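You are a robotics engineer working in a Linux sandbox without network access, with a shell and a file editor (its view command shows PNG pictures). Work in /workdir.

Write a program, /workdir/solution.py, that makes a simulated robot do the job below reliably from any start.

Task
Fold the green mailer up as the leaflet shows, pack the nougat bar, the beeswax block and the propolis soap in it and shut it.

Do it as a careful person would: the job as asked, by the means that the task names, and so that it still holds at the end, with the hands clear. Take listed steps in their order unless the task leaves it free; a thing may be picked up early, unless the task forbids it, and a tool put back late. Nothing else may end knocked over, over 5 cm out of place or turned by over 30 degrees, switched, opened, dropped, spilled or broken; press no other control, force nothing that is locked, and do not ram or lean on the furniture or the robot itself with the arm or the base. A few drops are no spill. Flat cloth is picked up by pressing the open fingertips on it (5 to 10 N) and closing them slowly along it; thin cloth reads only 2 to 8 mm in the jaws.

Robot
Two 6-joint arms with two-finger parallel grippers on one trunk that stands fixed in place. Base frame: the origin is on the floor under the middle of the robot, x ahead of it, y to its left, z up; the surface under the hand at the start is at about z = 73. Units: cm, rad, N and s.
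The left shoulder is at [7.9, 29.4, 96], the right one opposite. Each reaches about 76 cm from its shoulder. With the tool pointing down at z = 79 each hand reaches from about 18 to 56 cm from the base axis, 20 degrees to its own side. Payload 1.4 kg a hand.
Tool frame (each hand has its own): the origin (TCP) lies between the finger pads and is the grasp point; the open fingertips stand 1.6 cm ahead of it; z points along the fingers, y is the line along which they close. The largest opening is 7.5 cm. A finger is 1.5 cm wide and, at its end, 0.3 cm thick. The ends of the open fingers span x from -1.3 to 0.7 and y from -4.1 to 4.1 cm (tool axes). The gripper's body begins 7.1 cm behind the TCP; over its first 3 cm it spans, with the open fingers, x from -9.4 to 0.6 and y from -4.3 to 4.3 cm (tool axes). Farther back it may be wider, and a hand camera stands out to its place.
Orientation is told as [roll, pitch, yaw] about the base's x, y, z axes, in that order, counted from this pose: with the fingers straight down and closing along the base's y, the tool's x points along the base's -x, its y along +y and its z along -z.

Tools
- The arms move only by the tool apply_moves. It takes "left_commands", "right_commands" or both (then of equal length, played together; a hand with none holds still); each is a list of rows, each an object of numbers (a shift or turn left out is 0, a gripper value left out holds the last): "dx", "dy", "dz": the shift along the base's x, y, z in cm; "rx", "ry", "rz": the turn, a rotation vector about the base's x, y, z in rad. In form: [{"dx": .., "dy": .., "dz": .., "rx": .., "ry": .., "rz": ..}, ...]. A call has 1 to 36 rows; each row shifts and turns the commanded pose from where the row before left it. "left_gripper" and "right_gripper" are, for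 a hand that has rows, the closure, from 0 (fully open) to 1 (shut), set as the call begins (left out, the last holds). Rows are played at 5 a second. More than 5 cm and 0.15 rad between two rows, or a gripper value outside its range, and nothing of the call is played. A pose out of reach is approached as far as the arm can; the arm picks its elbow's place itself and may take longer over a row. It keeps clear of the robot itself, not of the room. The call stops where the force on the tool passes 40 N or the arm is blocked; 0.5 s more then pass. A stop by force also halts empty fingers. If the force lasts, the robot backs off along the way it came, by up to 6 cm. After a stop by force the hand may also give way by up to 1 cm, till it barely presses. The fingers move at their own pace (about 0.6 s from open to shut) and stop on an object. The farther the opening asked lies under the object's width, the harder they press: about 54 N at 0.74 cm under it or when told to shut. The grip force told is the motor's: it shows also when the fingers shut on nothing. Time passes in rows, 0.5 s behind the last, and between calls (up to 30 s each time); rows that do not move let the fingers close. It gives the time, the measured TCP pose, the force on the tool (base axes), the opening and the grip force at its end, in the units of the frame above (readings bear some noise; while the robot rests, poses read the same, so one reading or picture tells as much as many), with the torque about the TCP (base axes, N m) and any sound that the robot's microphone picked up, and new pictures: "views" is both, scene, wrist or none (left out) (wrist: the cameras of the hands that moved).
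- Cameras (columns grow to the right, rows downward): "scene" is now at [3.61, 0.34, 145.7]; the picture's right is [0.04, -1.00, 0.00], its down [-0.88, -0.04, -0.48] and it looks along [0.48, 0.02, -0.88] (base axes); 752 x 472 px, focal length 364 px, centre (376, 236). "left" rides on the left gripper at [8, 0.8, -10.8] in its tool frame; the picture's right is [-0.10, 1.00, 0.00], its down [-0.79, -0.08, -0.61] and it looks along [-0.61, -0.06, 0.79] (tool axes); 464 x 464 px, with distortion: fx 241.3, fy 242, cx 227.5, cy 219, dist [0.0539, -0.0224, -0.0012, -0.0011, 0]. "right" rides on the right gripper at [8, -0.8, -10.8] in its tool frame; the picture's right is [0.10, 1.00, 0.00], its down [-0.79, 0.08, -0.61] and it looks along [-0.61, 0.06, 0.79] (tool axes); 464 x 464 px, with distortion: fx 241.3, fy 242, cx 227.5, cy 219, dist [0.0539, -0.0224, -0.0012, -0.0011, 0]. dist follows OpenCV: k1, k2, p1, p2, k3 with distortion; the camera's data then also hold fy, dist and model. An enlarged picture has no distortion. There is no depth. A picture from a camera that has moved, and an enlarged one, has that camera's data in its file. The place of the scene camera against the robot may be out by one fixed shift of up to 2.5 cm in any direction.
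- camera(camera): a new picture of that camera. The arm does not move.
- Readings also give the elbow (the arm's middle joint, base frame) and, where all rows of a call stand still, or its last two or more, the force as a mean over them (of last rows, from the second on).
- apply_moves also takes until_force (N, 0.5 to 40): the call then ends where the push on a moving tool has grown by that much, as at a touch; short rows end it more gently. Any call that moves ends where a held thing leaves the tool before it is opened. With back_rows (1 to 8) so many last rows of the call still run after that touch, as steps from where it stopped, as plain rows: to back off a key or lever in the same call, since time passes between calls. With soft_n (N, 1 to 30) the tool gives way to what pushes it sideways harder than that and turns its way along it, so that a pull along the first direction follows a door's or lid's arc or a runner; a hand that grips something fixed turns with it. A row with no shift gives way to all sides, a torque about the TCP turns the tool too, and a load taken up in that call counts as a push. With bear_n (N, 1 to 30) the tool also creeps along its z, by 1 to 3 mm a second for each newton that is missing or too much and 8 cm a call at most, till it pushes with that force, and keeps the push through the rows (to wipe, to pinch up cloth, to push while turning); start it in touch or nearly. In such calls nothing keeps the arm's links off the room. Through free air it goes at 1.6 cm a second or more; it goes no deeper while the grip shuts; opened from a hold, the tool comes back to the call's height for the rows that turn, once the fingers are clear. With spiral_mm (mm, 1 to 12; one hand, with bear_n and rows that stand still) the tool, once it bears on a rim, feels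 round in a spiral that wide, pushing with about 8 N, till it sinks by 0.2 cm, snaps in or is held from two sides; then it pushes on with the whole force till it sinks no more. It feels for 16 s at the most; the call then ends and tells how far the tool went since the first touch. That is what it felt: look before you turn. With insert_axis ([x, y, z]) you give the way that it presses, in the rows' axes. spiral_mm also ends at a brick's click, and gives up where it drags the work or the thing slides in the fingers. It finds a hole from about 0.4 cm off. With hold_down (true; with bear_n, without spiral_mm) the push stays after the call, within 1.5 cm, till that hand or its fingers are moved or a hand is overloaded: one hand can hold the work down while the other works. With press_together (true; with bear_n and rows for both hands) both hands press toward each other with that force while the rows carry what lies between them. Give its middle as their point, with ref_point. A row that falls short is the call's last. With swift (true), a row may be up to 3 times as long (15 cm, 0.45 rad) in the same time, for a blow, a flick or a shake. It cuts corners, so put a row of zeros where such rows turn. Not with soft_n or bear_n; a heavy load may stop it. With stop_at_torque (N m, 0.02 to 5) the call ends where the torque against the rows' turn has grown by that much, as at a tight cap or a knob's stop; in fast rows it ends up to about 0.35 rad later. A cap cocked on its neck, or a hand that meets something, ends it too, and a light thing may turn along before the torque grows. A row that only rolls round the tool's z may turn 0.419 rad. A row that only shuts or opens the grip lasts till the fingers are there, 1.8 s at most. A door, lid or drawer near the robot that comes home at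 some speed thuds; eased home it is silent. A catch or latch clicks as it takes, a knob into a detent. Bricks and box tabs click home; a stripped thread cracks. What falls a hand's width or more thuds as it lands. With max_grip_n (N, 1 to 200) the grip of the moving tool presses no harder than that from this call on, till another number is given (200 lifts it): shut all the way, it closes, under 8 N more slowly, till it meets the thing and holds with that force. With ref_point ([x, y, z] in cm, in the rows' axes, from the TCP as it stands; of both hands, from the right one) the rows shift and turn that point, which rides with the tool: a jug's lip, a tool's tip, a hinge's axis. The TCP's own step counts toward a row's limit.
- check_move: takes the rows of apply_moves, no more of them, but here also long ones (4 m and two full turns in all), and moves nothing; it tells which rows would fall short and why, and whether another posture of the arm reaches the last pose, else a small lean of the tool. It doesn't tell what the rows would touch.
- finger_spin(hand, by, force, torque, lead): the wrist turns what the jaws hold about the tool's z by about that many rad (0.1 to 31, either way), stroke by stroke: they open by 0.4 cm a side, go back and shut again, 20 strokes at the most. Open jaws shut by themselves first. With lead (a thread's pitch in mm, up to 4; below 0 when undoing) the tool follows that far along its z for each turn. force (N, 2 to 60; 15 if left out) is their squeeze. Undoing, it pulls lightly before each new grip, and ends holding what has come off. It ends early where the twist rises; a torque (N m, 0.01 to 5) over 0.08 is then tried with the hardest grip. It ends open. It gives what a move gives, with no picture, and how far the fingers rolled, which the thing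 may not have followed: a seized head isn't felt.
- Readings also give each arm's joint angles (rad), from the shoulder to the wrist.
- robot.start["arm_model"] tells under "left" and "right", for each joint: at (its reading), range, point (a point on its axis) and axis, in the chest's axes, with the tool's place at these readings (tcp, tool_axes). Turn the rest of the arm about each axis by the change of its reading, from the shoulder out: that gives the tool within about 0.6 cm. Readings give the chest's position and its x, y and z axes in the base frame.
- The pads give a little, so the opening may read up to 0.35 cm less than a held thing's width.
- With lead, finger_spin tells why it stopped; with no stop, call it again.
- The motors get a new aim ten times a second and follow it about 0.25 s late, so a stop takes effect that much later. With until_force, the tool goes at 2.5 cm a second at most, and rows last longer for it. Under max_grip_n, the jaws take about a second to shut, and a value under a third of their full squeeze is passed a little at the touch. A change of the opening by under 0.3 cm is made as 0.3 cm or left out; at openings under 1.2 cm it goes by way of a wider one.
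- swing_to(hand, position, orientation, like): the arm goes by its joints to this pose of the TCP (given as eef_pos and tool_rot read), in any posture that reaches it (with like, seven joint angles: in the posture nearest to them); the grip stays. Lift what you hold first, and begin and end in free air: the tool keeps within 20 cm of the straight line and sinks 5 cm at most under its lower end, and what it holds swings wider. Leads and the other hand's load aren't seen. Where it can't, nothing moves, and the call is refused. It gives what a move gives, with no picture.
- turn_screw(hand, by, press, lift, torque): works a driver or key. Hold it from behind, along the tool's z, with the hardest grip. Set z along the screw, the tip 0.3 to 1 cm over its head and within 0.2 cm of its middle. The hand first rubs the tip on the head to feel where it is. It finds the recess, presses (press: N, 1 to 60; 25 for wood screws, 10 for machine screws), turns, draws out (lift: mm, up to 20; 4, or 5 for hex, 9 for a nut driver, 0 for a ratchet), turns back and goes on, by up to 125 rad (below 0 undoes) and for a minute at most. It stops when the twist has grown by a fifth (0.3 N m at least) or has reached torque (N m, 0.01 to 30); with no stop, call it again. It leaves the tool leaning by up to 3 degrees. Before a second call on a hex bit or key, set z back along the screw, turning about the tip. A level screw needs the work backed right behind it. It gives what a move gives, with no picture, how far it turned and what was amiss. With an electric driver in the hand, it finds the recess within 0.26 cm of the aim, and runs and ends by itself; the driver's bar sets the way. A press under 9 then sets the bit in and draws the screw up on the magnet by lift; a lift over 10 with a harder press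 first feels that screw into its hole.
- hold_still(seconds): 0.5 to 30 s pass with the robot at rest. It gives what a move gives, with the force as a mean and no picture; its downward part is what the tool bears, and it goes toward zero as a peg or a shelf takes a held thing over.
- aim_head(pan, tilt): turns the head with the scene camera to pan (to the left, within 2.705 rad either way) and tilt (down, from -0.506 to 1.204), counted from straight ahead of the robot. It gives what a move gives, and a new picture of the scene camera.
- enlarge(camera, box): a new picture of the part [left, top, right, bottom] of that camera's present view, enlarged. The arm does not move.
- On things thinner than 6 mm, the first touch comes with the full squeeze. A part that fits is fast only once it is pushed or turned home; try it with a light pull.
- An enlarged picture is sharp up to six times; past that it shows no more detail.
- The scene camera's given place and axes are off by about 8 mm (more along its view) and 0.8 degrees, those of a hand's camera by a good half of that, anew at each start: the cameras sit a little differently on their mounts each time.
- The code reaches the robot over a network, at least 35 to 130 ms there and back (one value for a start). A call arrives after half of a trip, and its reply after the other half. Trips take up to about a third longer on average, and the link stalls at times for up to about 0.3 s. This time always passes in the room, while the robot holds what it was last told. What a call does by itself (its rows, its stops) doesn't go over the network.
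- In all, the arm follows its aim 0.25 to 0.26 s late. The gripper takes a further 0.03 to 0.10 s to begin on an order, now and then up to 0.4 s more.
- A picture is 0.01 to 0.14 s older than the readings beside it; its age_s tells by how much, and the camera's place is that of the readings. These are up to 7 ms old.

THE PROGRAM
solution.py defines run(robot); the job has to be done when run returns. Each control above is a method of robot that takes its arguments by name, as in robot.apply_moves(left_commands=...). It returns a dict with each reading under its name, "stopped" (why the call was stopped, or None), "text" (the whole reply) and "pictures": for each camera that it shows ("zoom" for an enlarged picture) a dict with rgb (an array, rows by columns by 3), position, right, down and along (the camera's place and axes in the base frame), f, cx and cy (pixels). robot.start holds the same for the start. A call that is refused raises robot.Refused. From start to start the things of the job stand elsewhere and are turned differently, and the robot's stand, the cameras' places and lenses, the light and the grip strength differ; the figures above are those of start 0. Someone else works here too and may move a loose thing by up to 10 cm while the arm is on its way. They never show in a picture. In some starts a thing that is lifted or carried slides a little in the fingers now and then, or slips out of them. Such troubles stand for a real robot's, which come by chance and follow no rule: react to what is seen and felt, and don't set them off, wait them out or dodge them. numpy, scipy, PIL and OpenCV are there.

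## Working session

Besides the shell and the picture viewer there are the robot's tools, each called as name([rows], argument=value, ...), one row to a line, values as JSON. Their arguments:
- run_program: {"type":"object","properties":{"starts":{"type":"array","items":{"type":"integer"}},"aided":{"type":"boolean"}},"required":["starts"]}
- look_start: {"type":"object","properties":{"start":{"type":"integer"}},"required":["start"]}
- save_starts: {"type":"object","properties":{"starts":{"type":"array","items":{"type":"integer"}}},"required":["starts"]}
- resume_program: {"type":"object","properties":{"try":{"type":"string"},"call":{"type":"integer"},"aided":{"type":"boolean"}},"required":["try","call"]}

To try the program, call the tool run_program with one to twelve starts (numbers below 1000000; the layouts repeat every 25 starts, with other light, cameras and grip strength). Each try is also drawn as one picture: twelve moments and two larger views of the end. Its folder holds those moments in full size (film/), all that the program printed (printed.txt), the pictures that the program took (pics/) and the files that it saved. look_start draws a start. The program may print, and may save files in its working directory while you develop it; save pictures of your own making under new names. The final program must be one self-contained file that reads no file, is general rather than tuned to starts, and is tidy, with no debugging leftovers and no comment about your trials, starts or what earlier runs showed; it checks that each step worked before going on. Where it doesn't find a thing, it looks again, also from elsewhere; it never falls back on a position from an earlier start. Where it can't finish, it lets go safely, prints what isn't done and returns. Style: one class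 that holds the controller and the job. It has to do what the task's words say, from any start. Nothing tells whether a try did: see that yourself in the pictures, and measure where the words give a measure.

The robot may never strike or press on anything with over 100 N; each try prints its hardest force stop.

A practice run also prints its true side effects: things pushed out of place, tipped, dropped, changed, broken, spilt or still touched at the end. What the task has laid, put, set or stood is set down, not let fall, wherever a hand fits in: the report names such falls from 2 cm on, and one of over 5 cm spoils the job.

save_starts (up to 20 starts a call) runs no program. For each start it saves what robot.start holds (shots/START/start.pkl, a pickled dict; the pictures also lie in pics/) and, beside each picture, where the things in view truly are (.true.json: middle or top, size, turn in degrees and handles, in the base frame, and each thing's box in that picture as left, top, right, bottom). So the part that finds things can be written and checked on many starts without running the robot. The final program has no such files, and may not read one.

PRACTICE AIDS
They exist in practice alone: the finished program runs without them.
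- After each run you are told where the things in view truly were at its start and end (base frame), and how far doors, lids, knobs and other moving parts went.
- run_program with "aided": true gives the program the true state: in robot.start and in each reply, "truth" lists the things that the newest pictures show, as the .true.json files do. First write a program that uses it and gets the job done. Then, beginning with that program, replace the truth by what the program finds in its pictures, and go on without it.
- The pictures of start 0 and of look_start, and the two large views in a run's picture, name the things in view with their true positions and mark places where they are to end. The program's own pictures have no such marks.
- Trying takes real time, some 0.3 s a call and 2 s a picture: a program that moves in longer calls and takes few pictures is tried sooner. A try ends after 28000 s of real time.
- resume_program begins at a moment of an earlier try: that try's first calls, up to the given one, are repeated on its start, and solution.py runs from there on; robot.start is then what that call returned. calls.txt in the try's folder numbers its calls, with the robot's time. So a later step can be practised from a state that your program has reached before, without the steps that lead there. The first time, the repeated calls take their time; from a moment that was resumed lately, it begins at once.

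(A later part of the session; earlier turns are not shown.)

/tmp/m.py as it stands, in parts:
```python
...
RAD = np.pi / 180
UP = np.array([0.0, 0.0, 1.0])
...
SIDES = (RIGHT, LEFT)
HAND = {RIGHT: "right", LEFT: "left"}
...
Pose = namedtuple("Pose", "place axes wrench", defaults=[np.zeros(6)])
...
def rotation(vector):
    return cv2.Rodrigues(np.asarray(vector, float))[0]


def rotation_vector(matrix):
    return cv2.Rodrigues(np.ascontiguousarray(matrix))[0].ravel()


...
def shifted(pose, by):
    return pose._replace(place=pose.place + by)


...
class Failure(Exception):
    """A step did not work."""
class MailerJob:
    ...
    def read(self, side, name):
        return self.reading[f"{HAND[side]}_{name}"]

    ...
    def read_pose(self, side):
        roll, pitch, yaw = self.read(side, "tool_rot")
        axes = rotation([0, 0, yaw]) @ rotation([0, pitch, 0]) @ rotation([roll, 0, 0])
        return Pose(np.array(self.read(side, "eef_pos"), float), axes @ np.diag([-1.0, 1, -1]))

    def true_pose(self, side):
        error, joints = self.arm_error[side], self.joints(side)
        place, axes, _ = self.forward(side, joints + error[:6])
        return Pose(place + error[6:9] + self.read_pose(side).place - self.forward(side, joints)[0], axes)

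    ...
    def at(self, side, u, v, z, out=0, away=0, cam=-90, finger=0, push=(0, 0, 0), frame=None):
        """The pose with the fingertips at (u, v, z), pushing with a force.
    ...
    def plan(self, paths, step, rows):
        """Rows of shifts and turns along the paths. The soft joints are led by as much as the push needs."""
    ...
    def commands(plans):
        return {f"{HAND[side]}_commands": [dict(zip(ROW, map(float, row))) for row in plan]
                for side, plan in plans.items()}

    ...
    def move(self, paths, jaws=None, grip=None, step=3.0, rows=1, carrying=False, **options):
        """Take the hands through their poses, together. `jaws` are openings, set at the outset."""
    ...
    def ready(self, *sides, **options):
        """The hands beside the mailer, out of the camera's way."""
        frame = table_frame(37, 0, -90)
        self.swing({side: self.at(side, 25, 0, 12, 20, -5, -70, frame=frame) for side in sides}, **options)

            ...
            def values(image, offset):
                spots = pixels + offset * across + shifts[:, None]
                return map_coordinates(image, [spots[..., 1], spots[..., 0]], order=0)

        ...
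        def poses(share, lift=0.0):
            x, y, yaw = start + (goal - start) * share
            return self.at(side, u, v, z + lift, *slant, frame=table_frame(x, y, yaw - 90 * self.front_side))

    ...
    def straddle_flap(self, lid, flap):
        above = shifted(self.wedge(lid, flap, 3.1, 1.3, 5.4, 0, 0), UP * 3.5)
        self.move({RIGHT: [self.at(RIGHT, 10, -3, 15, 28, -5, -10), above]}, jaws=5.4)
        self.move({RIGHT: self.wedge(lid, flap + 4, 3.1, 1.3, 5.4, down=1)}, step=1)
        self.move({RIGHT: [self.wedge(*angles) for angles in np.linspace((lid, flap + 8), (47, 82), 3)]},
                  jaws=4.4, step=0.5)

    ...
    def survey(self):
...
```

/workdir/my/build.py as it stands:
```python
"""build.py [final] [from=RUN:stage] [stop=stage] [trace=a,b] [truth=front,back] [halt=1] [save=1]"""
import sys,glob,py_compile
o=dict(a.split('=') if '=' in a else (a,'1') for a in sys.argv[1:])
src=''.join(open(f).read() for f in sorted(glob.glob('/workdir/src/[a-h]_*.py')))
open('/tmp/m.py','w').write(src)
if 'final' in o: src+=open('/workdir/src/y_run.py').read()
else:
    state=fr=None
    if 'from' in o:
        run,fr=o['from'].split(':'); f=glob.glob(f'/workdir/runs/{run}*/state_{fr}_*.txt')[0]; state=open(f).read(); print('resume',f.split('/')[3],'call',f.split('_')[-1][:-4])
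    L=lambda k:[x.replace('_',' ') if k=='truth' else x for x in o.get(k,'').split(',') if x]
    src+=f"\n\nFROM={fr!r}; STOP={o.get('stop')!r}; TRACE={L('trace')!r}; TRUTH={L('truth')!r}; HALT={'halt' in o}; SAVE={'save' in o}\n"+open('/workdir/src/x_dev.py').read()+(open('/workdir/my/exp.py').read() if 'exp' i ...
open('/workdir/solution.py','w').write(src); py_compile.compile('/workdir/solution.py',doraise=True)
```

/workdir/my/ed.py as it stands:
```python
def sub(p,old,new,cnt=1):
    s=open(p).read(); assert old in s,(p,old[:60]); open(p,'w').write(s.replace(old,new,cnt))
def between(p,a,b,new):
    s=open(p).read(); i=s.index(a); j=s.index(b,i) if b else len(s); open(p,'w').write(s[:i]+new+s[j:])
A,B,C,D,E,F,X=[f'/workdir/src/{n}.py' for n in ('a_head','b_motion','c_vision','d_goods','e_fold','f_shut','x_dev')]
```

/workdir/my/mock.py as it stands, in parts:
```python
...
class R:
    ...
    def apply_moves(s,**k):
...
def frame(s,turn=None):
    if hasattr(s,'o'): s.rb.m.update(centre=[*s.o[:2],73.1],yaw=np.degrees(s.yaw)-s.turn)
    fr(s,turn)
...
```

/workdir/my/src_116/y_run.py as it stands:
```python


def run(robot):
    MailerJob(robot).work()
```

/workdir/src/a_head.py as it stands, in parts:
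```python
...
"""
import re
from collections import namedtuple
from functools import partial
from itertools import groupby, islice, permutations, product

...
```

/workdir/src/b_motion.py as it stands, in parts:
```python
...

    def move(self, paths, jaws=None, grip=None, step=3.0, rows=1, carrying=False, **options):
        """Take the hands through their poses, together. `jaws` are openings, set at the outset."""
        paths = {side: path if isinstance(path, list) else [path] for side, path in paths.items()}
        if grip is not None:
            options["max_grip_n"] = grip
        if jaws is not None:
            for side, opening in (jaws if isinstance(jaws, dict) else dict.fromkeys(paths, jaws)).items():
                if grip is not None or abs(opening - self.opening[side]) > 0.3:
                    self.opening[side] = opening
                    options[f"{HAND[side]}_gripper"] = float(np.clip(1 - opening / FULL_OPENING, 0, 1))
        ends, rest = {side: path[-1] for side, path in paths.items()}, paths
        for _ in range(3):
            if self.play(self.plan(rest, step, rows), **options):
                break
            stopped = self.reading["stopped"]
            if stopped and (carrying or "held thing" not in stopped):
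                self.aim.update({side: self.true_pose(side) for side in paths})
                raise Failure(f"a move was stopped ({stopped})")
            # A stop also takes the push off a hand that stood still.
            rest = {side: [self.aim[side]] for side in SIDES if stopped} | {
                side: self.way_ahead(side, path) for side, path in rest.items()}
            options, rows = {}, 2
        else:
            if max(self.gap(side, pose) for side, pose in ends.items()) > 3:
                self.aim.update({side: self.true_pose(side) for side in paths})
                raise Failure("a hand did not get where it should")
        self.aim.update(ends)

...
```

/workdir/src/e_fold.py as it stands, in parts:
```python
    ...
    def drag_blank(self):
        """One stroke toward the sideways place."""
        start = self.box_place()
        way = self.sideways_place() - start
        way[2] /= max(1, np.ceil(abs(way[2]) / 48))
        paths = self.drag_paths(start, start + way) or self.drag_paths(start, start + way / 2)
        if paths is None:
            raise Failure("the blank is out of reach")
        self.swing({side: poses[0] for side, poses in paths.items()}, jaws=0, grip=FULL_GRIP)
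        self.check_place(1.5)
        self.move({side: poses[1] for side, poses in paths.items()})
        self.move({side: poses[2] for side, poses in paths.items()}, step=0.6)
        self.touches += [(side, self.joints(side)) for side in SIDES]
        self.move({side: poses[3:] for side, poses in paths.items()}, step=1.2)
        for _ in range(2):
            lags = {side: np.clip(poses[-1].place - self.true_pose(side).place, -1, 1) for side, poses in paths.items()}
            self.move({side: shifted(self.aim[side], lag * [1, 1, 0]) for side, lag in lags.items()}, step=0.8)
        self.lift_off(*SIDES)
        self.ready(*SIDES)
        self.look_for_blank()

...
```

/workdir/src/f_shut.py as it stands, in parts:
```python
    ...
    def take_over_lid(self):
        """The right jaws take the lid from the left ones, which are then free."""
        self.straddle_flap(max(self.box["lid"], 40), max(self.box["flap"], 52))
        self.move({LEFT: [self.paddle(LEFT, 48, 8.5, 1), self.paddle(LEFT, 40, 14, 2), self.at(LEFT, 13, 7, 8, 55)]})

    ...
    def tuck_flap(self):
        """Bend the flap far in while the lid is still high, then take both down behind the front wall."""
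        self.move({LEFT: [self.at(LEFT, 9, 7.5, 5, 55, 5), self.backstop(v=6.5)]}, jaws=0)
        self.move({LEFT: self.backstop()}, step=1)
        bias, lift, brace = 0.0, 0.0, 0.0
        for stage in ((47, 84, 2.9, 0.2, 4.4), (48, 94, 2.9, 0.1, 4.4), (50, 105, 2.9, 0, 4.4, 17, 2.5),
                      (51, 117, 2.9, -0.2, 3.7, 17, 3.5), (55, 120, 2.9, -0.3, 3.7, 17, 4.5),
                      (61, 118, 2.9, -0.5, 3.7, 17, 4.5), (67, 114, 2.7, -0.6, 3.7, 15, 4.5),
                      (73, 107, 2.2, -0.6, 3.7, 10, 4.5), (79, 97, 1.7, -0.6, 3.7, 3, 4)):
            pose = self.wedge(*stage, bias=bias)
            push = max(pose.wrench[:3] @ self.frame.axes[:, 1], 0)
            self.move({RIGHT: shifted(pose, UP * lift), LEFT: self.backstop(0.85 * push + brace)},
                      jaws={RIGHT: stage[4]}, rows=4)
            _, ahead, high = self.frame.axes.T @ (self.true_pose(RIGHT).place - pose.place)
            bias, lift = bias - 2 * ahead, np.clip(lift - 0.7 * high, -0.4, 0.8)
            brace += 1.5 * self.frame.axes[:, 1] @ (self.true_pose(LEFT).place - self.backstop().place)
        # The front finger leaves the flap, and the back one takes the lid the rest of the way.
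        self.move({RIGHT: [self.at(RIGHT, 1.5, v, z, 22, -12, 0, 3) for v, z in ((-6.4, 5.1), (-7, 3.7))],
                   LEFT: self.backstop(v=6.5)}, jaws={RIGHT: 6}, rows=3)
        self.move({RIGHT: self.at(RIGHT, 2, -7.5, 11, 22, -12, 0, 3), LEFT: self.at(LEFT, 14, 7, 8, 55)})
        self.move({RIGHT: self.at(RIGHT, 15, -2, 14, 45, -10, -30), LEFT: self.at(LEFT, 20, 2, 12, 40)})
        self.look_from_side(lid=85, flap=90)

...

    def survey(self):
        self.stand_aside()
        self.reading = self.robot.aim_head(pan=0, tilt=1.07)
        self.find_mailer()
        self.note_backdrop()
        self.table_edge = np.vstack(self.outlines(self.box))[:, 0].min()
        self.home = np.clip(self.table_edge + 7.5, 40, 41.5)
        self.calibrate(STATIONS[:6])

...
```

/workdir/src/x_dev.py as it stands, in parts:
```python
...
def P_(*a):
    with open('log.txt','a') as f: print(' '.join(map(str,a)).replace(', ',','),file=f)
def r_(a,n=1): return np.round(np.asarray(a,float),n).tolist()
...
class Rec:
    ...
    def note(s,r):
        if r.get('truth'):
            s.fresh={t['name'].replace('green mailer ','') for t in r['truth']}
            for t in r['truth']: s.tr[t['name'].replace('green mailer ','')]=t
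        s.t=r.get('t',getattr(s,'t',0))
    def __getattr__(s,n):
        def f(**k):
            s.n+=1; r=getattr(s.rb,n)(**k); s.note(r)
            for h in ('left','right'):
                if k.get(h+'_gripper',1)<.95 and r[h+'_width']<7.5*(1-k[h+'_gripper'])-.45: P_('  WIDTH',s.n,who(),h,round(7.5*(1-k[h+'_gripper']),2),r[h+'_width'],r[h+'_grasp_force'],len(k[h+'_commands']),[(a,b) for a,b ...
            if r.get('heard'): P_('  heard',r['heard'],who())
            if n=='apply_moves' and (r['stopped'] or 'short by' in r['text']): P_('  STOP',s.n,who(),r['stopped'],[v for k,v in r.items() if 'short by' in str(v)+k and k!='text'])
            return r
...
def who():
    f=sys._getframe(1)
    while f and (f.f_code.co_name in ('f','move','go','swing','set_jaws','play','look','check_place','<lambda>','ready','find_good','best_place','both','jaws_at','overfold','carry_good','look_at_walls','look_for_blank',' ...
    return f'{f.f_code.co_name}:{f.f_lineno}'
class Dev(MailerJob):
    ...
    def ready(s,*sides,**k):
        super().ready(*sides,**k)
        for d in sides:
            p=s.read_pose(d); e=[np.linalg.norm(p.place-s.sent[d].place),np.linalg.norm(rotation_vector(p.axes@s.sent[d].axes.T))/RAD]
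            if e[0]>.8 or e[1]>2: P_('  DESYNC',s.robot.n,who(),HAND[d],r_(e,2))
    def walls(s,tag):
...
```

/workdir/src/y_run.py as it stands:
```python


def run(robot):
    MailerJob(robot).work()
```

resume_program(try="151_start123", call=52, aided=true)

```text
start 123: the program ran to its end; ended at 72 s after 8 calls; force stops 1, the hardest at 40 N; side effects: parcel right front ear is still touched; picture: runs/152_start123/film.png
truly, at the start (base frame, cm): green mailer middle [30.5, 4.0, 73.1], turned 144.0 degrees; nougat bar middle [49.3, 27.2, 73.8], turned -134.0 degrees; green mailer inside top [30.2, 3.6, 73.3], turned 144.0 degrees; beeswax block middle [43.6, 42.4, 73.8], turned 162.0 degrees; propolis soap middle [34.3, -25.7, 73.9], turned 24.0 degrees; green mailer back wall middle [26.3, -1.7, 73.1], turned to -0.0 degrees (shut 90.0, open 0.0); green mailer lid middle [22.2, -7.3, 73.1], turned to -0.0 degrees (shut 90.0, open 0.0); green mailer left back ear middle [34.4, -7.5, 73.1], turned to 0.0 degrees (shut 90.0, open 0.0); green mailer left lid wing middle [29.3, -12.6, 73.1], turned to 0.0 degrees (shut 90.0, open 0.0); green mailer left outer wall middle [39.1, -2.4, 73.1], turned to -0.0 degrees (shut 90.0, open 0.0); green mailer right back ear middle [18.4, 4.3, 73.1], turned to 0.0 degrees (shut 90.0, open 0.0); green mailer right lid wing middle [15.0, -2.0, 73.1], turned to 0.0 degrees (shut 90.0, open 0.0); green mailer tuck flap middle [18.3, -12.5, 73.1], turned to -0.0 degrees (shut 90.0, open 0.0); green mailer left wall top middle [41.3, -4.0, 73.1], turned to -0.0 degrees (shut 90.0, open 0.0); green mailer right outer wall middle [21.8, 10.3, 73.1], turned to -0.0 degrees (shut 90.0, open 0.0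); green mailer front wall middle [34.6, 9.6, 73.1], turned to 0.0 degrees (shut 90.0, open 0.0)
truly, at the end (base frame, cm): green mailer middle [31.4, 4.1, 73.2], turned 149.0 degrees; nougat bar middle [34.5, 36.3, 73.8], turned 165.0 degrees; green mailer inside top [31.2, 3.8, 73.3], turned 149.0 degrees; beeswax block middle [43.6, 42.4, 73.8], turned 162.0 degrees; propolis soap middle [40.3, -37.1, 73.9], turned 15.0 degrees; green mailer right front ear middle [26.4, 15.2, 73.1], turned to -0.0 degrees (shut 90.0, open 0.0); green mailer right outer wall middle [22.2, 9.7, 73.2], turned to 0.0 degrees (shut 90.0, open 0.0); green mailer right wall top middle [19.9, 11.1, 73.2], turned to -0.0 degrees (shut 90.0, open 0.0); green mailer left lid wing middle [31.9, -12.4, 73.2], turned to -0.0 degrees (shut 90.0, open 0.0); green mailer right inner wall middle [17.6, 12.4, 73.2], turned to -0.0 degrees (shut 90.0, open 0.0); green mailer left back ear middle [36.4, -6.9, 73.2], turned to 0.0 degrees (shut 90.0, open 0.0); green mailer front wall middle [35.0, 10.2, 73.2], turned to -0.0 degrees (shut 90.0, open 0.0); green mailer left inner wall middle [45.3, -4.1, 73.2], turned to -0.0 degrees (shut 90.0, open 0.0); green mailer left wall top middle [43.0, -2.8, 73.2], turned to -0.0 degrees (shut 90.0, open 0.0); green mailer right back ear middle [19.3, 3.3, 73.2], turned to 0.0 degrees (shut 90.0, open 0.0); green mailer left outer wall middle [40.7, -1.4, 73.2], turned to -0.0 degrees (shut 90.0, open 0.0)
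truly, parts that move: green mailer back wall turns from 90 (shut) to 0 (open) degrees: -0 at the start, -0 to -0 on the way, -0 at the end; green mailer lid turns from 90 (shut) to 0 (open) degrees: -0 at the start, -0 to -0 on the way, -0 at the end; green mailer left back ear turns from 90 (shut) to 0 (open) degrees: 0 at the start, 0 to 0 on the way, 0 at the end; green mailer left lid wing turns from 90 (shut) to 0 (open) degrees: 0 at the start, 0 to 0 on the way, -0 at the end; green mailer left outer wall turns from 90 (shut) to 0 (open) degrees: -0 at the start, -0 to -0 on the way, -0 at the end; green mailer right back ear turns from 90 (shut) to 0 (open) degrees: 0 at the start, 0 to 0 on the way, 0 at the end; green mailer right lid wing turns from 90 (shut) to 0 (open) degrees: 0 at the start, 0 to 0 on the way, 0 at the end; green mailer tuck flap turns from 90 (shut) to 0 (open) degrees: -0 at the start, -0 to -0 on the way, 0 at the end
trying again: a move was stopped (stopped in row 16 (left hand): the force on the tool passed its limit at 40 N (the readings are from after the stop); the commanded pose is now the measured one)
```

```bash
cd /workdir && cut -c1-200 runs/152_start123/log.txt | head -14; ls runs/152_start123/pics | tail -4
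```

```text
== lay_sideways call 52 t 0
  54 drag_blank:1092 r[-9.2,14.7,4.9] e[-0.1,-0.1,-0.1] F[0,1,2] w0.0 l[-9.6,-6.8,4.9] e[0.2,0.0,-0.1] F[3,0,-2] w0.0
 L55 drag_blank:1093 [30.2,4.3,143.5] 1.00 d[-0.3,0.3,-0.5]
  56 drag_blank:1094 r[-9.2,14.6,1.2] e[-0.1,-0.2,-0.0] F[0,0,2] w0.0 l[-9.5,-6.8,1.2] e[0.2,-0.0,0.0] F[-1,0,2] w0.0
  57 drag_blank:1095 r[-9.5,14.8,0.0] e[-0.4,-0.0,-0.0] F[0,3,12] w0.0 l[-10.0,-6.9,0.3] e[-0.2,-0.1,0.2] F[-3,-3,29] w0.0
  STOP 58 drag_blank:1097 stopped in row 16 (left hand): the force on the tool passed its limit at 40 N (the readings are from after the stop); the commanded pose is now the measured one []
 LET GO 58 Failure('a move was stopped (stopped in row 16 (left hand): the force on the tool passed its limit at 40 N (the readings are from after the stop); the commanded pose is now the measured one
d[-1.2,0.2,-5.5]
END 59 72.0 5
F=-0 Lbe=0 Lo=-0 Lt=-0 Li=-0 Lw=-0 Rfe=-0 Rbe=0 Ro=0 Rt=-0 Ri=-0
071_zoom.json
071_zoom.png
072_scene.json
072_scene.png
```

```bash
cd /workdir && sed -n '/== crease_lid/,$p' runs/151_start123/log.txt | grep -v DESYNC | cut -c1-125 | head -24; grep -B3 -A3 "LET GO 332" runs/151_start122/log.txt | cut -c1-120
```

```text
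== crease_lid call 449 t 614.9
 L459 carry:1256 [40.0,-0.3,269.6] 0.88 d[-0.3,0.3,-0.4]
 L461 fold_lid_parts:1602 [40.0,-0.3,269.6] 0.88 d[-0.3,0.3,-0.4]
 L487 fold_lid_parts:1629 [40.1,0.3,271.6] 0.87 d[-0.4,0.3,-0.4] L=-10 T=50/50 Lw=64/63 Rw=69/68
== shut_lid call 487 t 692.7
 L488 close:1759 [40.1,0.3,271.5] 0.87 d[-0.4,0.3,-0.5] L=-10 T=50/50 Lw=64/63 Rw=69/68
 L490 lower_lid:1670 [40.1,0.3,271.6] 0.87 d[-0.4,0.3,-0.4]
 L497 lower_lid:1677 [37.8,-0.1,277.8] 0.75 d[-0.4,0.4,-0.2] L=30/33 Lw(92/81)
 LET GO 497 Failure('the mailer has moved')
 L509 look_from_side:1646 [36.3,-0.3,287.3] 0.65 d[-0.4,0.3,0.3] Lw(92/69) Rw(85/75)
  side d[-0.4,0.3,0.3] L=21/16 T=116 Lw(92/69) Rw(85/75)
 L513 lower_lid:1670 [36.3,-0.3,287.3] 0.64 d[-0.4,0.3,0.3] T(116/50) Lw(92/69) Rw(85/75)
 L520 lower_lid:1677 [34.4,-1.6,293.6] 0.76 d[-0.5,0.3,-0.4] L=25/33 T(116/50) Lw(92/81)
 LET GO 520 Failure('the mailer has moved')
  STOP 525 withdraw:1790 None ["row 5 (row 5: the arm would meet the robot's body; short by 0.6 cm and 0.0 rad)"]
  STOP 526 withdraw:1790 None ["row 1 (row 1: the arm would meet the robot's body; short by 0.7 cm and 0.017 rad)"]
  STOP 527 withdraw:1790 None ["row 1 (row 1: the arm would meet the robot's body; short by 0.8 cm and 0.017 rad)"]
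 L534 look_from_side:1646 [33.4,-2.1,300.4] 0.66 d[-0.5,0.4,-0.6] T(115/50) Lw(92/69) Rw(85/75)
  side d[-0.5,0.4,-0.6] L=21/17 T=115/50 Lw(92/69) Rw(85/75)
 L538 lower_lid:1670 [33.4,-2.1,300.5] 0.65 d[-0.5,0.4,-0.5] T(115/50) Lw(92/69) Rw(85/75)
  STOP 541 lower_lid:1673 None ["row 8 (row 8: the arm would meet the robot's body; short by 0.3 cm and 0.035 rad)"]
  STOP 542 lower_lid:1673 None ["row 1 (row 1: the arm would meet the robot's body; short by 0.7 cm and 0.052 rad)"]
  STOP 543 lower_lid:1673 None ["row 1 (row 1: the arm would meet the robot's body; short by 0.6 cm and 0.052 rad)"]
 L547 lower_lid:1677 [66.2,-5.1,-90.9] 0.95 d[33.5,-0.7,-30.9] L=-15/28 T(115/50) Lw(92/69) Rw(85/77)
 G325 locate_good:870 nou None  [41.5,48.2,73.8] 
 G327 locate_good:873 nou [40.0,48.8,166.0]  d[-1.5,0.5,1.0] 
 G330 approach:936 nou [39.4,48.9,165.0]  d[-0.1,-0.8,0.0] 
 LET GO 332 Failure('the nougat bar is not squarely in the jaws')
 L339 repeat:1820 [39.8,-0.0,-90.0] 0.99 d[-1.2,0.3,-0.0]
 G340 locate_good:870 nou [34.2,52.7,166.0]  d[-1.5,0.5,1.0] 
 G343 approach:936 nou [34.0,52.6,165.0]  d[-1.8,0.4,0.0] 
```

```bash
cd /workdir && cat > /tmp/e.py <<'E'
exec(open('my/ed.py').read())
sub(F,'(73, 107, 2.2, -0.6, 3.7, 10, 4.5), (79, 97, 1.7, -0.6, 3.7, 3, 4)):','(72, 107, 1.9, -0.6, 3.7, 10, 4.5), (77, 99, 1.3, -0.6, 3.7, 3, 4)):')
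sub(F,'self.straddle_flap(max(self.box["lid"], 40), max(self.box["flap"], 52))','self.straddle_flap(42, max(self.box["flap"], 52))')
sub(E,'''        self.move({side: poses[3:] for side, poses in paths.items()}, step=1.2)
''','''        relief = dict.fromkeys(SIDES, 0.0)
        for part in (slice(3, 5), slice(5, 8), slice(8, None)):
            for side in SIDES:
                relief[side] = max(0, relief[side] + (self.read(side, "contact_force")[2] - 15) / 55)
            self.move({side: [shifted(pose, UP * relief[side]) for pose in paths[side][part]] for side in SIDES}, step=1.2)
''')
E
python /tmp/e.py; python my/build.py from=151_start123:shut_lid trace=lower_lid,take_over_lid,straddle_flap,tuck_flap truth=lid,flap,right_wing,left_wing halt
```

```text
resume 151_start123 call 487
```

resume_program(try="151_start123", call=487, aided=true)

```text
start 123: the program ran to its end; ended at 707 s after 21 calls; force stops 6, the hardest at 43 N; side effects: parcel lid is still touched; parcel left dust is still touched; picture: runs/153_start123/film.png
truly, at the start (base frame, cm): green mailer middle [30.5, 4.0, 73.1], turned 144.0 degrees; nougat bar middle [49.3, 27.2, 73.8], turned -134.0 degrees; green mailer inside top [30.2, 3.6, 73.3], turned 144.0 degrees; beeswax block middle [43.6, 42.4, 73.8], turned 162.0 degrees; propolis soap middle [34.3, -25.7, 73.9], turned 24.0 degrees; green mailer back wall middle [26.3, -1.7, 73.1], turned to -0.0 degrees (shut 90.0, open 0.0); green mailer lid middle [22.2, -7.3, 73.1], turned to -0.0 degrees (shut 90.0, open 0.0); green mailer left back ear middle [34.4, -7.5, 73.1], turned to 0.0 degrees (shut 90.0, open 0.0); green mailer left lid wing middle [29.3, -12.6, 73.1], turned to 0.0 degrees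 (shut 90.0, open 0.0); green mailer left outer wall middle [39.1, -2.4, 73.1], turned to -0.0 degrees (shut 90.0, open 0.0); green mailer right back ear middle [18.4, 4.3, 73.1], turned to 0.0 degrees (shut 90.0, open 0.0); green mailer right lid wing middle [15.0, -2.0, 73.1], turned to 0.0 degrees (shut 90.0, open 0.0); green mailer tuck flap middle [18.3, -12.5, 73.1], turned to -0.0 degrees (shut 90.0, open 0.0); green mailer left wall top middle [41.3, -4.0, 73.1], turned to -0.0 degrees (shut 90.0, open 0.0); green mailer right outer wall middle [21.8, 10.3, 73.1], turned to -0.0 degrees (shut 90.0, open 0.0); green mailer front wall middle [34.6, 9.6, 73.1], turned to 0.0 degrees (shut 90.0, open 0.0)
truly, at the end (base frame, cm): green mailer middle [38.3, -0.5, 73.1], turned -83.0 degrees; nougat bar middle [41.3, -1.4, 74.1], turned 96.0 degrees; green mailer inside top [38.7, -0.4, 73.3], turned -83.0 degrees; beeswax block middle [35.6, 1.3, 74.1], turned 100.0 degrees; propolis soap middle [37.9, -5.3, 74.2], turned 97.0 degrees; green mailer left lid wing middle [37.9, 7.0, 80.7], turned to 80.7 degrees (shut 90.0, open 0.0); green mailer left wall top middle [37.3, 7.5, 77.9], turned to 94.5 degrees (shut 90.0, open 0.0); green mailer left inner wall middle [37.3, 7.1, 75.6], turned to 84.7 degrees (shut 90.0, open 0.0); green mailer left outer wall middle [37.3, 7.8, 75.6], turned to 89.4 degrees (shut 90.0, open 0.0); green mailer lid middle [40.2, -0.2, 81.6], turned to 33.4 degrees (shut 90.0, open 0.0); green mailer left front ear middle [34.6, 7.1, 75.4], turned to 89.3 degrees (shut 90.0, open 0.0); green mailer tuck flap middle [35.7, -0.8, 85.5], turned to 49.9 degrees (shut 90.0, open 0.0); green mailer back wall middle [42.9, 0.1, 75.6],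 turned to 91.6 degrees (shut 90.0, open 0.0); green mailer right lid wing middle [39.8, -7.8, 80.7], turned to 82.1 degrees (shut 90.0, open 0.0); green mailer front wall middle [33.7, -1.1, 75.5], turned to 89.6 degrees (shut 90.0, open 0.0); green mailer right wall top middle [39.3, -8.4, 77.9], turned to 93.9 degrees (shut 90.0, open 0.0)
truly, parts that move: green mailer back wall turns from 90 (shut) to 0 (open) degrees: -0 at the start, -0 to 136.5 on the way, 91.6 at the end; green mailer lid turns from 90 (shut) to 0 (open) degrees: -0 at the start, -34.2 to 34 on the way, 33.4 at the end; green mailer left back ear turns from 90 (shut) to 0 (open) degrees: 0 at the start, -7.7 to 133.8 on the way, 89.4 at the end; green mailer left lid wing turns from 90 (shut) to 0 (open) degrees: 0 at the start, -7.4 to 136.6 on the way, 80.7 at the end; green mailer left outer wall turns from 90 (shut) to 0 (open) degrees: -0 at the start, -0 to 90.6 on the way, 89.4 at the end; green mailer right back ear turns from 90 (shut) to 0 (open) degrees: 0 at the start, -3.3 to 135.8 on the way, 89.4 at the end; green mailer right lid wing turns from 90 (shut) to 0 (open) degrees: 0 at the start, 0 to 85 on the way, 82.1 at the end; green mailer tuck flap turns from 90 (shut) to 0 (open) degrees: -0 at the start, -13.7 to 101.6 on the way, 49.9 at the end
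trying again: the mailer has moved
```

```bash
cd /workdir && cut -c1-170 runs/153_start123/log.txt | head -12
```

```text
== shut_lid call 487 t 0
 L488 close:1763 [40.1,0.3,271.5] 0.87 d[-0.4,0.3,-0.5] L=-10 T=50 Lw=64/63 Rw=69/68
  492 lower_lid:1673 r[13.7,7.3,11.3] e[0.4,0.8,-0.2] F[0,-8,0] w5.2 l[13.3,6.1,11.9] e[0.1,-0.4,0.3] F[-1,-7,1] w5.2 T=50 Rw=68 Lw=63
 L493 lower_lid:1674 [40.1,0.3,271.6] 0.86 d[-0.4,0.3,-0.4]
  495 lower_lid:1675 r[8.8,7.2,11.3] e[0.5,0.7,-0.3] F[0,-5,1] w5.2 l[8.1,6.1,11.8] e[-0.1,-0.4,0.2] F[0,-2,-1] w5.2 L=-9 T=50 Rw=68 Lw=63
  497 lower_lid:1676 r[6.0,6.2,11.3] e[0.6,0.7,-0.4] F[1,8,-1] w5.2 l[5.4,5.1,11.9] e[0.0,-0.4,0.2] F[2,-3,-1] w5.2 L=-9 T=50 Rw=79 Lw=88
  501 lower_lid:1677 r[5.9,0.7,8.3] e[0.2,0.6,-0.1] F[-1,1,4] w5.2 l[5.6,-0.5,8.6] e[-0.0,-0.5,0.2] F[1,1,2] w5.2 L=34 Rw=85 Lw=81
  503 lower_lid:1678 r[14.4,-1.2,14.8] e[0.4,0.8,-0.2] F[0,-5,-1] w5.2 L=33 T=50 Rw=82 Lw=81
 L506 lower_lid:1681 [37.9,-0.1,277.4] 0.76 d[-0.4,0.4,0.4] L=30/33 Lw(92/81)
 LET GO 506 Failure('the mailer has moved')
d[-0.4,0.4,0.4] Lw(92/81)
END 507 706.1 1
```

```bash
cd /workdir; grep -c . runs/151_start123/calls.txt; grep -E "STOP|DESYNC" runs/151_start123/log.txt | awk '$2>149 && $2<490' | cut -c1-210 | head; grep -E "STOP|DESYNC" runs/151_start121/log.txt | head -6 | cut -c1-210
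```

```text
608
  DESYNC 383 lock_side:1474 right [0.55,2.1]
  STOP 404 take:952 None ["row 6 (row 6: the arm would meet the robot's body; short by 0.6 cm and 0.0 rad)"]
  DESYNC 458 carry:1255 right [0.7,2.13]
  DESYNC 370 lock_side:1474 left [0.94,0.32]
  DESYNC 376 seat_sides:1500 left [1.0,0.16]
  DESYNC 378 carry:1252 left [0.91,0.11]
  DESYNC 404 pack:1557 left [0.82,0.42]
  DESYNC 421 pack:1557 left [0.86,0.34]
  STOP 477 straddle_flap:1701 stopped in row 5 (right hand): the held thing left the tool; the commanded pose is now the measured one []
```

```bash
cd /workdir && cat > my/exp.py <<'E'
_seen=set()
_play=MailerJob.play
def play(s,plans,**o):
    r=_play(s,plans,**o)
    for l in s.reading['text'].split('\n'):
        k=re.sub(r'[-\d.]+','',l)[:60]
        if k not in _seen: _seen.add(k); P_('TEXT',s.robot.n,who(),l[:200])
    e={d:np.r_[s.frame.axes.T@(s.read_pose(d).place-s.sent[d].place),rotation_vector(s.read_pose(d).axes@s.sent[d].axes.T)/RAD] for d in plans}
    P_('E',s.robot.n,who(),*(f'{HAND[d][0]}{r_(e[d])}' for d in e))
    return r
Dev.play=play
_ls=MailerJob.seat_sides
def seat_sides(s):
    for d in SIDES:
        p=s.read_pose(d); tgt=p.place+[0,0,1]
        s.reading=s.robot.swing_to(hand=HAND[d],position=tgt.tolist(),orientation=s.read(d,'tool_rot'),like=s.read(d,'joint angles'))
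        P_('SW',s.reading['text'][:200].replace('\n','|'),r_(s.read_pose(d).place-tgt,2),s.reading['t'])
        s.sent[d]=Pose(tgt,p.axes)
    for k in range(2):
        s.move({d:s.at(d,14,0,12,30) for d in SIDES}); s.ready(*SIDES)
Dev.seat_sides=seat_sides
E
python my/build.py from=151_start121:lock_sides stop=pack_goods exp
```

```text
resume 151_start121 call 262
```

resume_program(try="151_start121", call=262, aided=true)

```text
start 121: the program ran to its end; ended at 537 s after 120 calls; force stops 0; side effects: none; picture: runs/154_start121/film.png
truly, at the start (base frame, cm): green mailer middle [43.7, -1.6, 73.1], turned -109.0 degrees; nougat bar middle [36.1, 30.2, 73.8], turned 112.0 degrees; green mailer inside top [44.1, -1.7, 73.3], turned -109.0 degrees; beeswax block middle [54.6, 20.1, 73.8], turned 68.0 degrees; propolis soap middle [40.9, -34.2, 73.9], turned 115.0 degrees; green mailer left front ear middle [40.5, 10.1, 73.1], turned to -0.0 degrees (shut 90.0, open 0.0); green mailer right front ear middle [33.9, -8.7, 73.1], turned to -0.0 degrees (shut 90.0, open 0.0); green mailer left inner wall middle [49.1, 13.6, 73.1], turned to 0.0 degrees (shut 90.0, open 0.0); green mailer left wall top middle [48.2, 11.1, 73.1], turned to -0.0 degrees (shut 90.0, open 0.0); green mailer right wall top middle [39.2, -14.3, 73.1], turned to -0.0 degrees (shut 90.0, open 0.0); green mailer right inner wall middle [38.3, -16.8, 73.1], turned to 0.0 degrees (shut 90.0, open 0.0); green mailer right outer wall middle [40.1, -11.7, 73.1], turned to -0.0 degrees (shut 90.0, open 0.0); green mailer left outer wall middle [47.3, 8.6, 73.1], turned to -0.0 degrees (shut 90.0, open 0.0); green mailer front wall middle [37.1, 0.8, 73.1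], turned to 0.0 degrees (shut 90.0, open 0.0); green mailer right back ear middle [46.9, -13.3, 73.1], turned to 0.0 degrees (shut 90.0, open 0.0); green mailer left back ear middle [53.5, 5.5, 73.1], turned to 0.0 degrees (shut 90.0, open 0.0)
truly, at the end (base frame, cm): green mailer middle [43.4, -1.1, 73.1], turned -92.0 degrees; nougat bar middle [40.5, 36.9, 73.8], turned 165.0 degrees; green mailer inside top [43.8, -1.1, 73.3], turned -92.0 degrees; beeswax block middle [41.2, 48.7, 73.8], turned -14.0 degrees; propolis soap middle [40.9, -34.2, 73.9], turned 115.0 degrees; green mailer right wall top middle [43.1, -9.1, 78.0], turned to 88.5 degrees (shut 90.0, open 0.0); green mailer right lid wing middle [49.2, -10.2, 82.3], turned to 0.1 degrees (shut 90.0, open 0.0); green mailer right outer wall middle [43.1, -9.5, 75.6], turned to 89.4 degrees (shut 90.0, open 0.0); green mailer right inner wall middle [43.1, -8.8, 75.6], turned to 90.6 degrees (shut 90.0, open 0.0); green mailer left wall top middle [43.6, 6.9, 78.0], turned to 86.1 degrees (shut 90.0, open 0.0); green mailer left front ear middle [40.9, 7.0, 75.4], turned to 89.3 degrees (shut 90.0, open 0.0); green mailer left lid wing middle [49.8, 7.6, 82.3], turned to -1.4 degrees (shut 90.0, open 0.0); green mailer left outer wall middle [43.6, 7.2, 75.6], turned to 89.4 degrees (shut 90.0, open 0.0); green mailer left inner wall middle [43.6, 6.5, 75.7], turned to 93.1 degrees (shut 90.0, open 0.0); green mailer left back ear middle [46.3, 6.8, 75.4], turned to 89.3 degrees (shut 90.0, open 0.0); green mailer front wall middle [38.7, -1.0, 75.5], turned to 89.4 degrees (shut 90.0, open 0.0)
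truly, parts that move: green mailer left front ear turns from 90 (shut) to 0 (open) degrees: -0 at the start, -12.1 to 140.3 on the way, 89.3 at the end; green mailer right front ear turns from 90 (shut) to 0 (open) degrees: -0 at the start, -12.1 to 143.7 on the way, 89.3 at the end; green mailer left inner wall turns from 90 (shut) to 0 (open) degrees: 0 at the start, 0 to 93.7 on the way, 93.1 at the end; green mailer left wall top turns from 90 (shut) to 0 (open) degrees: -0 at the start, -0 to 99.4 on the way, 86.1 at the end; green mailer right wall top turns from 90 (shut) to 0 (open) degrees: -0 at the start, -0 to 94.6 on the way, 88.5 at the end; green mailer right inner wall turns from 90 (shut) to 0 (open) degrees: 0 at the start, 0 to 109.8 on the way, 90.6 at the end; green mailer right outer wall turns from 90 (shut) to 0 (open) degrees: -0 at the start, -0 to 92.5 on the way, 89.4 at the end; green mailer left outer wall turns from 90 (shut) to 0 (open) degrees: -0 at the start, -0 to 90.6 on the way, 89.4 at the end
```

```bash
cd /workdir && grep -E "^TEXT" runs/154_start121/log.txt | tail -n +18 | cut -c1-220; grep -E "^E|^SW|DESYNC" runs/154_start121/log.txt | sed -E 's/^E ([0-9]+) [a-z_]+:[0-9]+/\1/' | awk 'NR<3 || NR>46' | cut -c1-130 | tail -45
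```

```text
TEXT 263 carry:1256 right joints allow a turn about the tool's z of: [2.443,-1.745]
TEXT 263 carry:1256 chest position: [0.01,0.0,96.01]
TEXT 263 carry:1256 chest axes: [[1.0,0.0,0.0],[0.0,1.0,0.0],[0.0,0.0,1.0]]
TEXT 263 carry:1256 head pan,tilt: [0.0,1.07]
TEXT 264 carry_box:1229 left joints allow a turn about the tool's z of: [0.873,-3.316]
TEXT 268 carry_box:1233 left_mean force: [-0.63,0.89,1.47]
TEXT 268 carry_box:1233 right_mean force: [0.55,-0.56,-0.09]
TEXT 324 push_tab_home:1441 heard: click
332 r[-0.2,0.3,0.2,-0.3,0.1,-0.0] l[0.3,0.6,0.1,0.5,-0.7,0.3]
334 r[-0.2,0.3,0.2,-0.3,0.1,-0.0]
335 l[0.3,0.5,0.2,-0.4,0.1,0.3]
336 l[0.3,0.2,0.2,-0.3,-0.1,-0.0]
337 l[0.4,0.4,0.2,-0.3,-0.3,0.1]
338 l[0.3,0.4,0.3,-0.3,-0.0,0.2]
339 l[0.3,0.4,0.2,-0.3,0.0,0.3]
340 l[0.4,0.3,-0.1,-0.5,-0.3,-0.0]
341 l[0.3,0.3,0.1,-0.5,-0.2,-0.2]
342 l[0.4,0.5,0.2,-0.1,-0.6,-0.0]
344 r[-0.3,0.1,0.3,0.3,0.3,0.2]
345 r[-0.1,0.1,0.2,0.3,0.3,0.0]
346 r[-0.1,0.2,0.2,0.4,0.2,-0.1]
348 l[0.2,0.4,0.1,0.7,-0.7,0.1]
349 l[0.2,0.3,-0.1,0.3,-0.4,0.4]
350 l[0.1,0.5,-0.3,1.0,-0.6,0.6]
351 l[0.1,0.5,-0.2,1.4,-0.4,0.7]
352 l[0.3,0.5,-0.1,0.9,-0.3,0.6]
353 l[0.3,0.6,-0.0,0.4,-0.5,0.6]
354 l[0.2,0.6,0.2,-0.3,-0.5,0.6]
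355 l[0.5,0.7,0.5,-1.0,-0.8,-0.1]
356 l[1.0,0.7,0.6,-1.3,-1.0,-0.2]
357 l[0.9,0.9,0.5,-1.2,-1.5,-0.1]
358 l[0.7,0.7,0.3,-0.4,-1.0,0.0]
360 r[0.0,0.1,0.1,-0.4,0.2,0.0]
361 r[0.0,0.2,0.2,-0.4,0.2,0.0]
362 r[-0.4,0.2,0.2,0.0,0.1,0.1]
363 r[-0.2,0.1,0.2,0.4,0.2,-0.1]
364 l[1.6,0.9,0.7,-3.3,-0.9,-0.4]
365 l[1.9,1.8,0.9,-4.2,-3.0,1.1]
366 l[2.9,1.8,0.6,-7.6,-3.4,1.7]
367 l[1.3,1.0,0.4,-2.4,-1.3,0.5]
368 l[0.3,0.5,0.1,0.3,-0.5,-0.2]
370 l[0.4,0.5,0.2,-0.1,-0.4,0.0]
371 l[0.4,0.6,0.3,0.1,-0.6,0.0]
372 l[0.5,0.4,0.0,0.3,-0.5,-0.1]
373 l[0.5,0.5,0.1,-0.3,-0.8,0.1]
374 r[-0.0,0.2,0.2,-0.1,0.3,-0.0] l[0.5,0.5,-0.0,0.0,-0.6,-0.1]
SW t: 529.6|left_eef_pos: [38.79,25.09,86.79]|left_tool_rot: [-0.278,-0.262,-0.332]|left_contact_force: [-1.9,0.3,-0.9]|left_wrist
SW t: 530.4|left_eef_pos: [38.79,25.09,87.67]|left_tool_rot: [-0.278,-0.257,-0.332]|left_contact_force: [-2.4,0.7,-1.2]|left_wrist
378 r[0.0,0.1,-0.1,-0.3,-0.2,0.3] l[-0.0,-0.1,-0.0,0.2,-0.2,-0.2]
379 r[-0.0,0.1,-0.0,0.2,0.2,-0.0] l[0.2,-0.2,0.1,-0.4,0.2,-0.1]
380 r[-0.1,0.3,0.1,-0.0,-0.4,0.1] l[-0.2,-0.2,-0.1,0.0,-0.3,-0.1]
381 r[-0.1,-0.0,-0.2,0.1,0.3,-0.1] l[0.1,-0.2,0.1,-0.2,0.2,0.2]
END 381 536.7 4
```

```bash
cd /workdir; grep -E "^E" runs/154_start121/log.txt | grep " l\[" | sed -E 's/^E ([0-9]+) ([a-z_]+):[0-9]+.* l\[([^,]*,[^,]*,[^,]*),.*/\1:\3/' | head -36 | tr '\n' ' '; echo; grep -E "^SW" runs/154_start121/log.txt | cut -c195-; grep -E "STOP|DESYNC|limit" runs/151_start121/log.txt | head -3 | cut -c1-100; sed -n 255,264p runs/151_start121/calls.txt | tr '\n' ';'
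```

```text
264:0.4,0.5,0.2 265:0.6,0.5,0.1 266:0.5,0.5,0.2 267:0.4,0.5,0.2 268:0.4,0.6,0.2 269:0.4,0.5,0.2 270:0.3,0.5,0.2 271:0.5,0.6,0.1 273:0.4,0.5,0.1 274:0.3,0.4,0.2 275:0.3,0.4,0.2 276:0.3,0.5,0.2 284:0.1,0.5,0.2 291:0.2,0.4,0.1 292:0.5,0.5,0.1 293:0.5,0.4,0.1 295:0.3,0.5,0.3 296:0.2,0.4,0.3 297:0.7,1.6,1.1 298:1.2,3.2,3.0 299:0.5,1.4,1.4 300:0.5,1.5,1.3 305:0.2,0.4,0.3 306:0.2,0.4,0.3 307:0.4,0.6,0.2 308:0.5,0.4,0.3 310:0.5,0.5,0.3 311:0.1,0.5,0.3 312:1.1,1.5,1.1 313:1.1,1.7,1.2 314:0.6,1.1,0.6 315:0.8,1.1,0.6 319:0.2,0.4,0.1 320:0.2,0.4,0.1 321:0.2,0.6,0.1 322:0.2,0.5,0.1 
1 [-0.05,-0.04,-0.09] 529.6
| [0.0,0.0,-0.12] 530.4
  DESYNC 370 lock_side:1474 left [0.94,0.32]
  DESYNC 376 seat_sides:1500 left [1.0,0.16]
  DESYNC 378 carry:1252 left [0.91,0.11]
255 358.5 s apply_moves;256 360.3 s apply_moves;257 362.3 s apply_moves;258 362.4 s enlarge;259 364.0 s apply_moves;260 365.4 s apply_moves;261 368.4 s apply_moves;262 368.5 s enlarge;263 371.5 s apply_moves;264 374.5 s apply_moves;
```

```bash
cd /workdir && cat > /tmp/e.py <<'E'
exec(open('my/ed.py').read())
between(B,'    def play(','    def move(','''    def anchor(self, side):
        """Rows count from a commanded pose that no reading tells. A swing to where the hand is makes it known."""
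        self.sent[side] = self.read_pose(side)
        with suppress(self.robot.Refused):
            self.reading = self.robot.swing_to(hand=HAND[side], position=self.read(side, "eef_pos"),
                                               orientation=self.read(side, "tool_rot"),
                                               like=self.read(side, "joint angles"))

    def play(self, plans, **options):
        """Play the rows and keep track of the commanded poses. Gives the reason if they were cut short."""
        for first in range(0, max(map(len, plans.values())), 36):
            part = {side: plan[first:first + 36] for side, plan in plans.items()}
            self.reading = self.robot.apply_moves(**self.commands(part), **options)
            self.heard.append(str(self.reading.get("heard")))
            cut = self.reading["stopped"] or (OUT_OF_REACH if OUT_OF_REACH in self.reading["text"] else None)
            if cut:
                for side in part if cut == OUT_OF_REACH else SIDES:
                    self.anchor(side)
                return cut
            for side, rows in part.items():
                for row in rows:
                    self.sent[side] = Pose(self.sent[side].place + row[:3], rotation(row[3:]) @ self.sent[side].axes)
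        return None

''')
sub(B,'''            if self.play(self.plan(rest, step, rows), **options):
                break
            stopped = self.reading["stopped"]
            if stopped and (carrying or "held thing" not in stopped):
                self.aim.update({side: self.true_pose(side) for side in paths})
                raise Failure(f"a move was stopped ({stopped})")
''','''            cut = self.play(self.plan(rest, step, rows), **options)
            if cut is None:
                break
            stopped = cut != OUT_OF_REACH
            if stopped and (carrying or "held thing" not in cut):
                self.aim.update({side: self.true_pose(side) for side in paths})
                raise Failure(f"a move was stopped ({cut})")
''')
sub(A,'import re\nfrom collections import namedtuple\n','from collections import namedtuple\nfrom contextlib import suppress\n')
sub(A,'ROW = (','OUT_OF_REACH = "hand out of reach"\nROW = (')
sub(F,'''    def survey(self):
''','''    def survey(self):
        for side in SIDES:
            self.anchor(side)
''')
sub(X,"if e[0]>.8 or e[1]>2:","if e[0]>.55 or e[1]>1.5:")
sub(X,"s.n+=1; r=getattr(s.rb,n)(**k); s.note(r)","""s.n+=1
            try: r=getattr(s.rb,n)(**k)
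            except s.Refused as e: P_('  STOP refused',s.n,n,who(),str(e)[:100]); raise
            s.note(r)""")
sub(X,"'play','look'","'play','anchor','look'")
E
python /tmp/e.py; grep -n "re\.\(find\|sub\|search\|match\)" src/[a-f]*.py
cat > my/exp.py <<'E'
_an=MailerJob.anchor
def anchor(s,d):
    p=s.read_pose(d); t=s.robot.t; _an(s,d); P_('  anchor',s.robot.n,who(),HAND[d],r_(s.read_pose(d).place-p.place,2),round(s.robot.t-t,1),s.reading['stopped'])
Dev.anchor=anchor
E
python my/build.py exp
```

```text
(no output)
```

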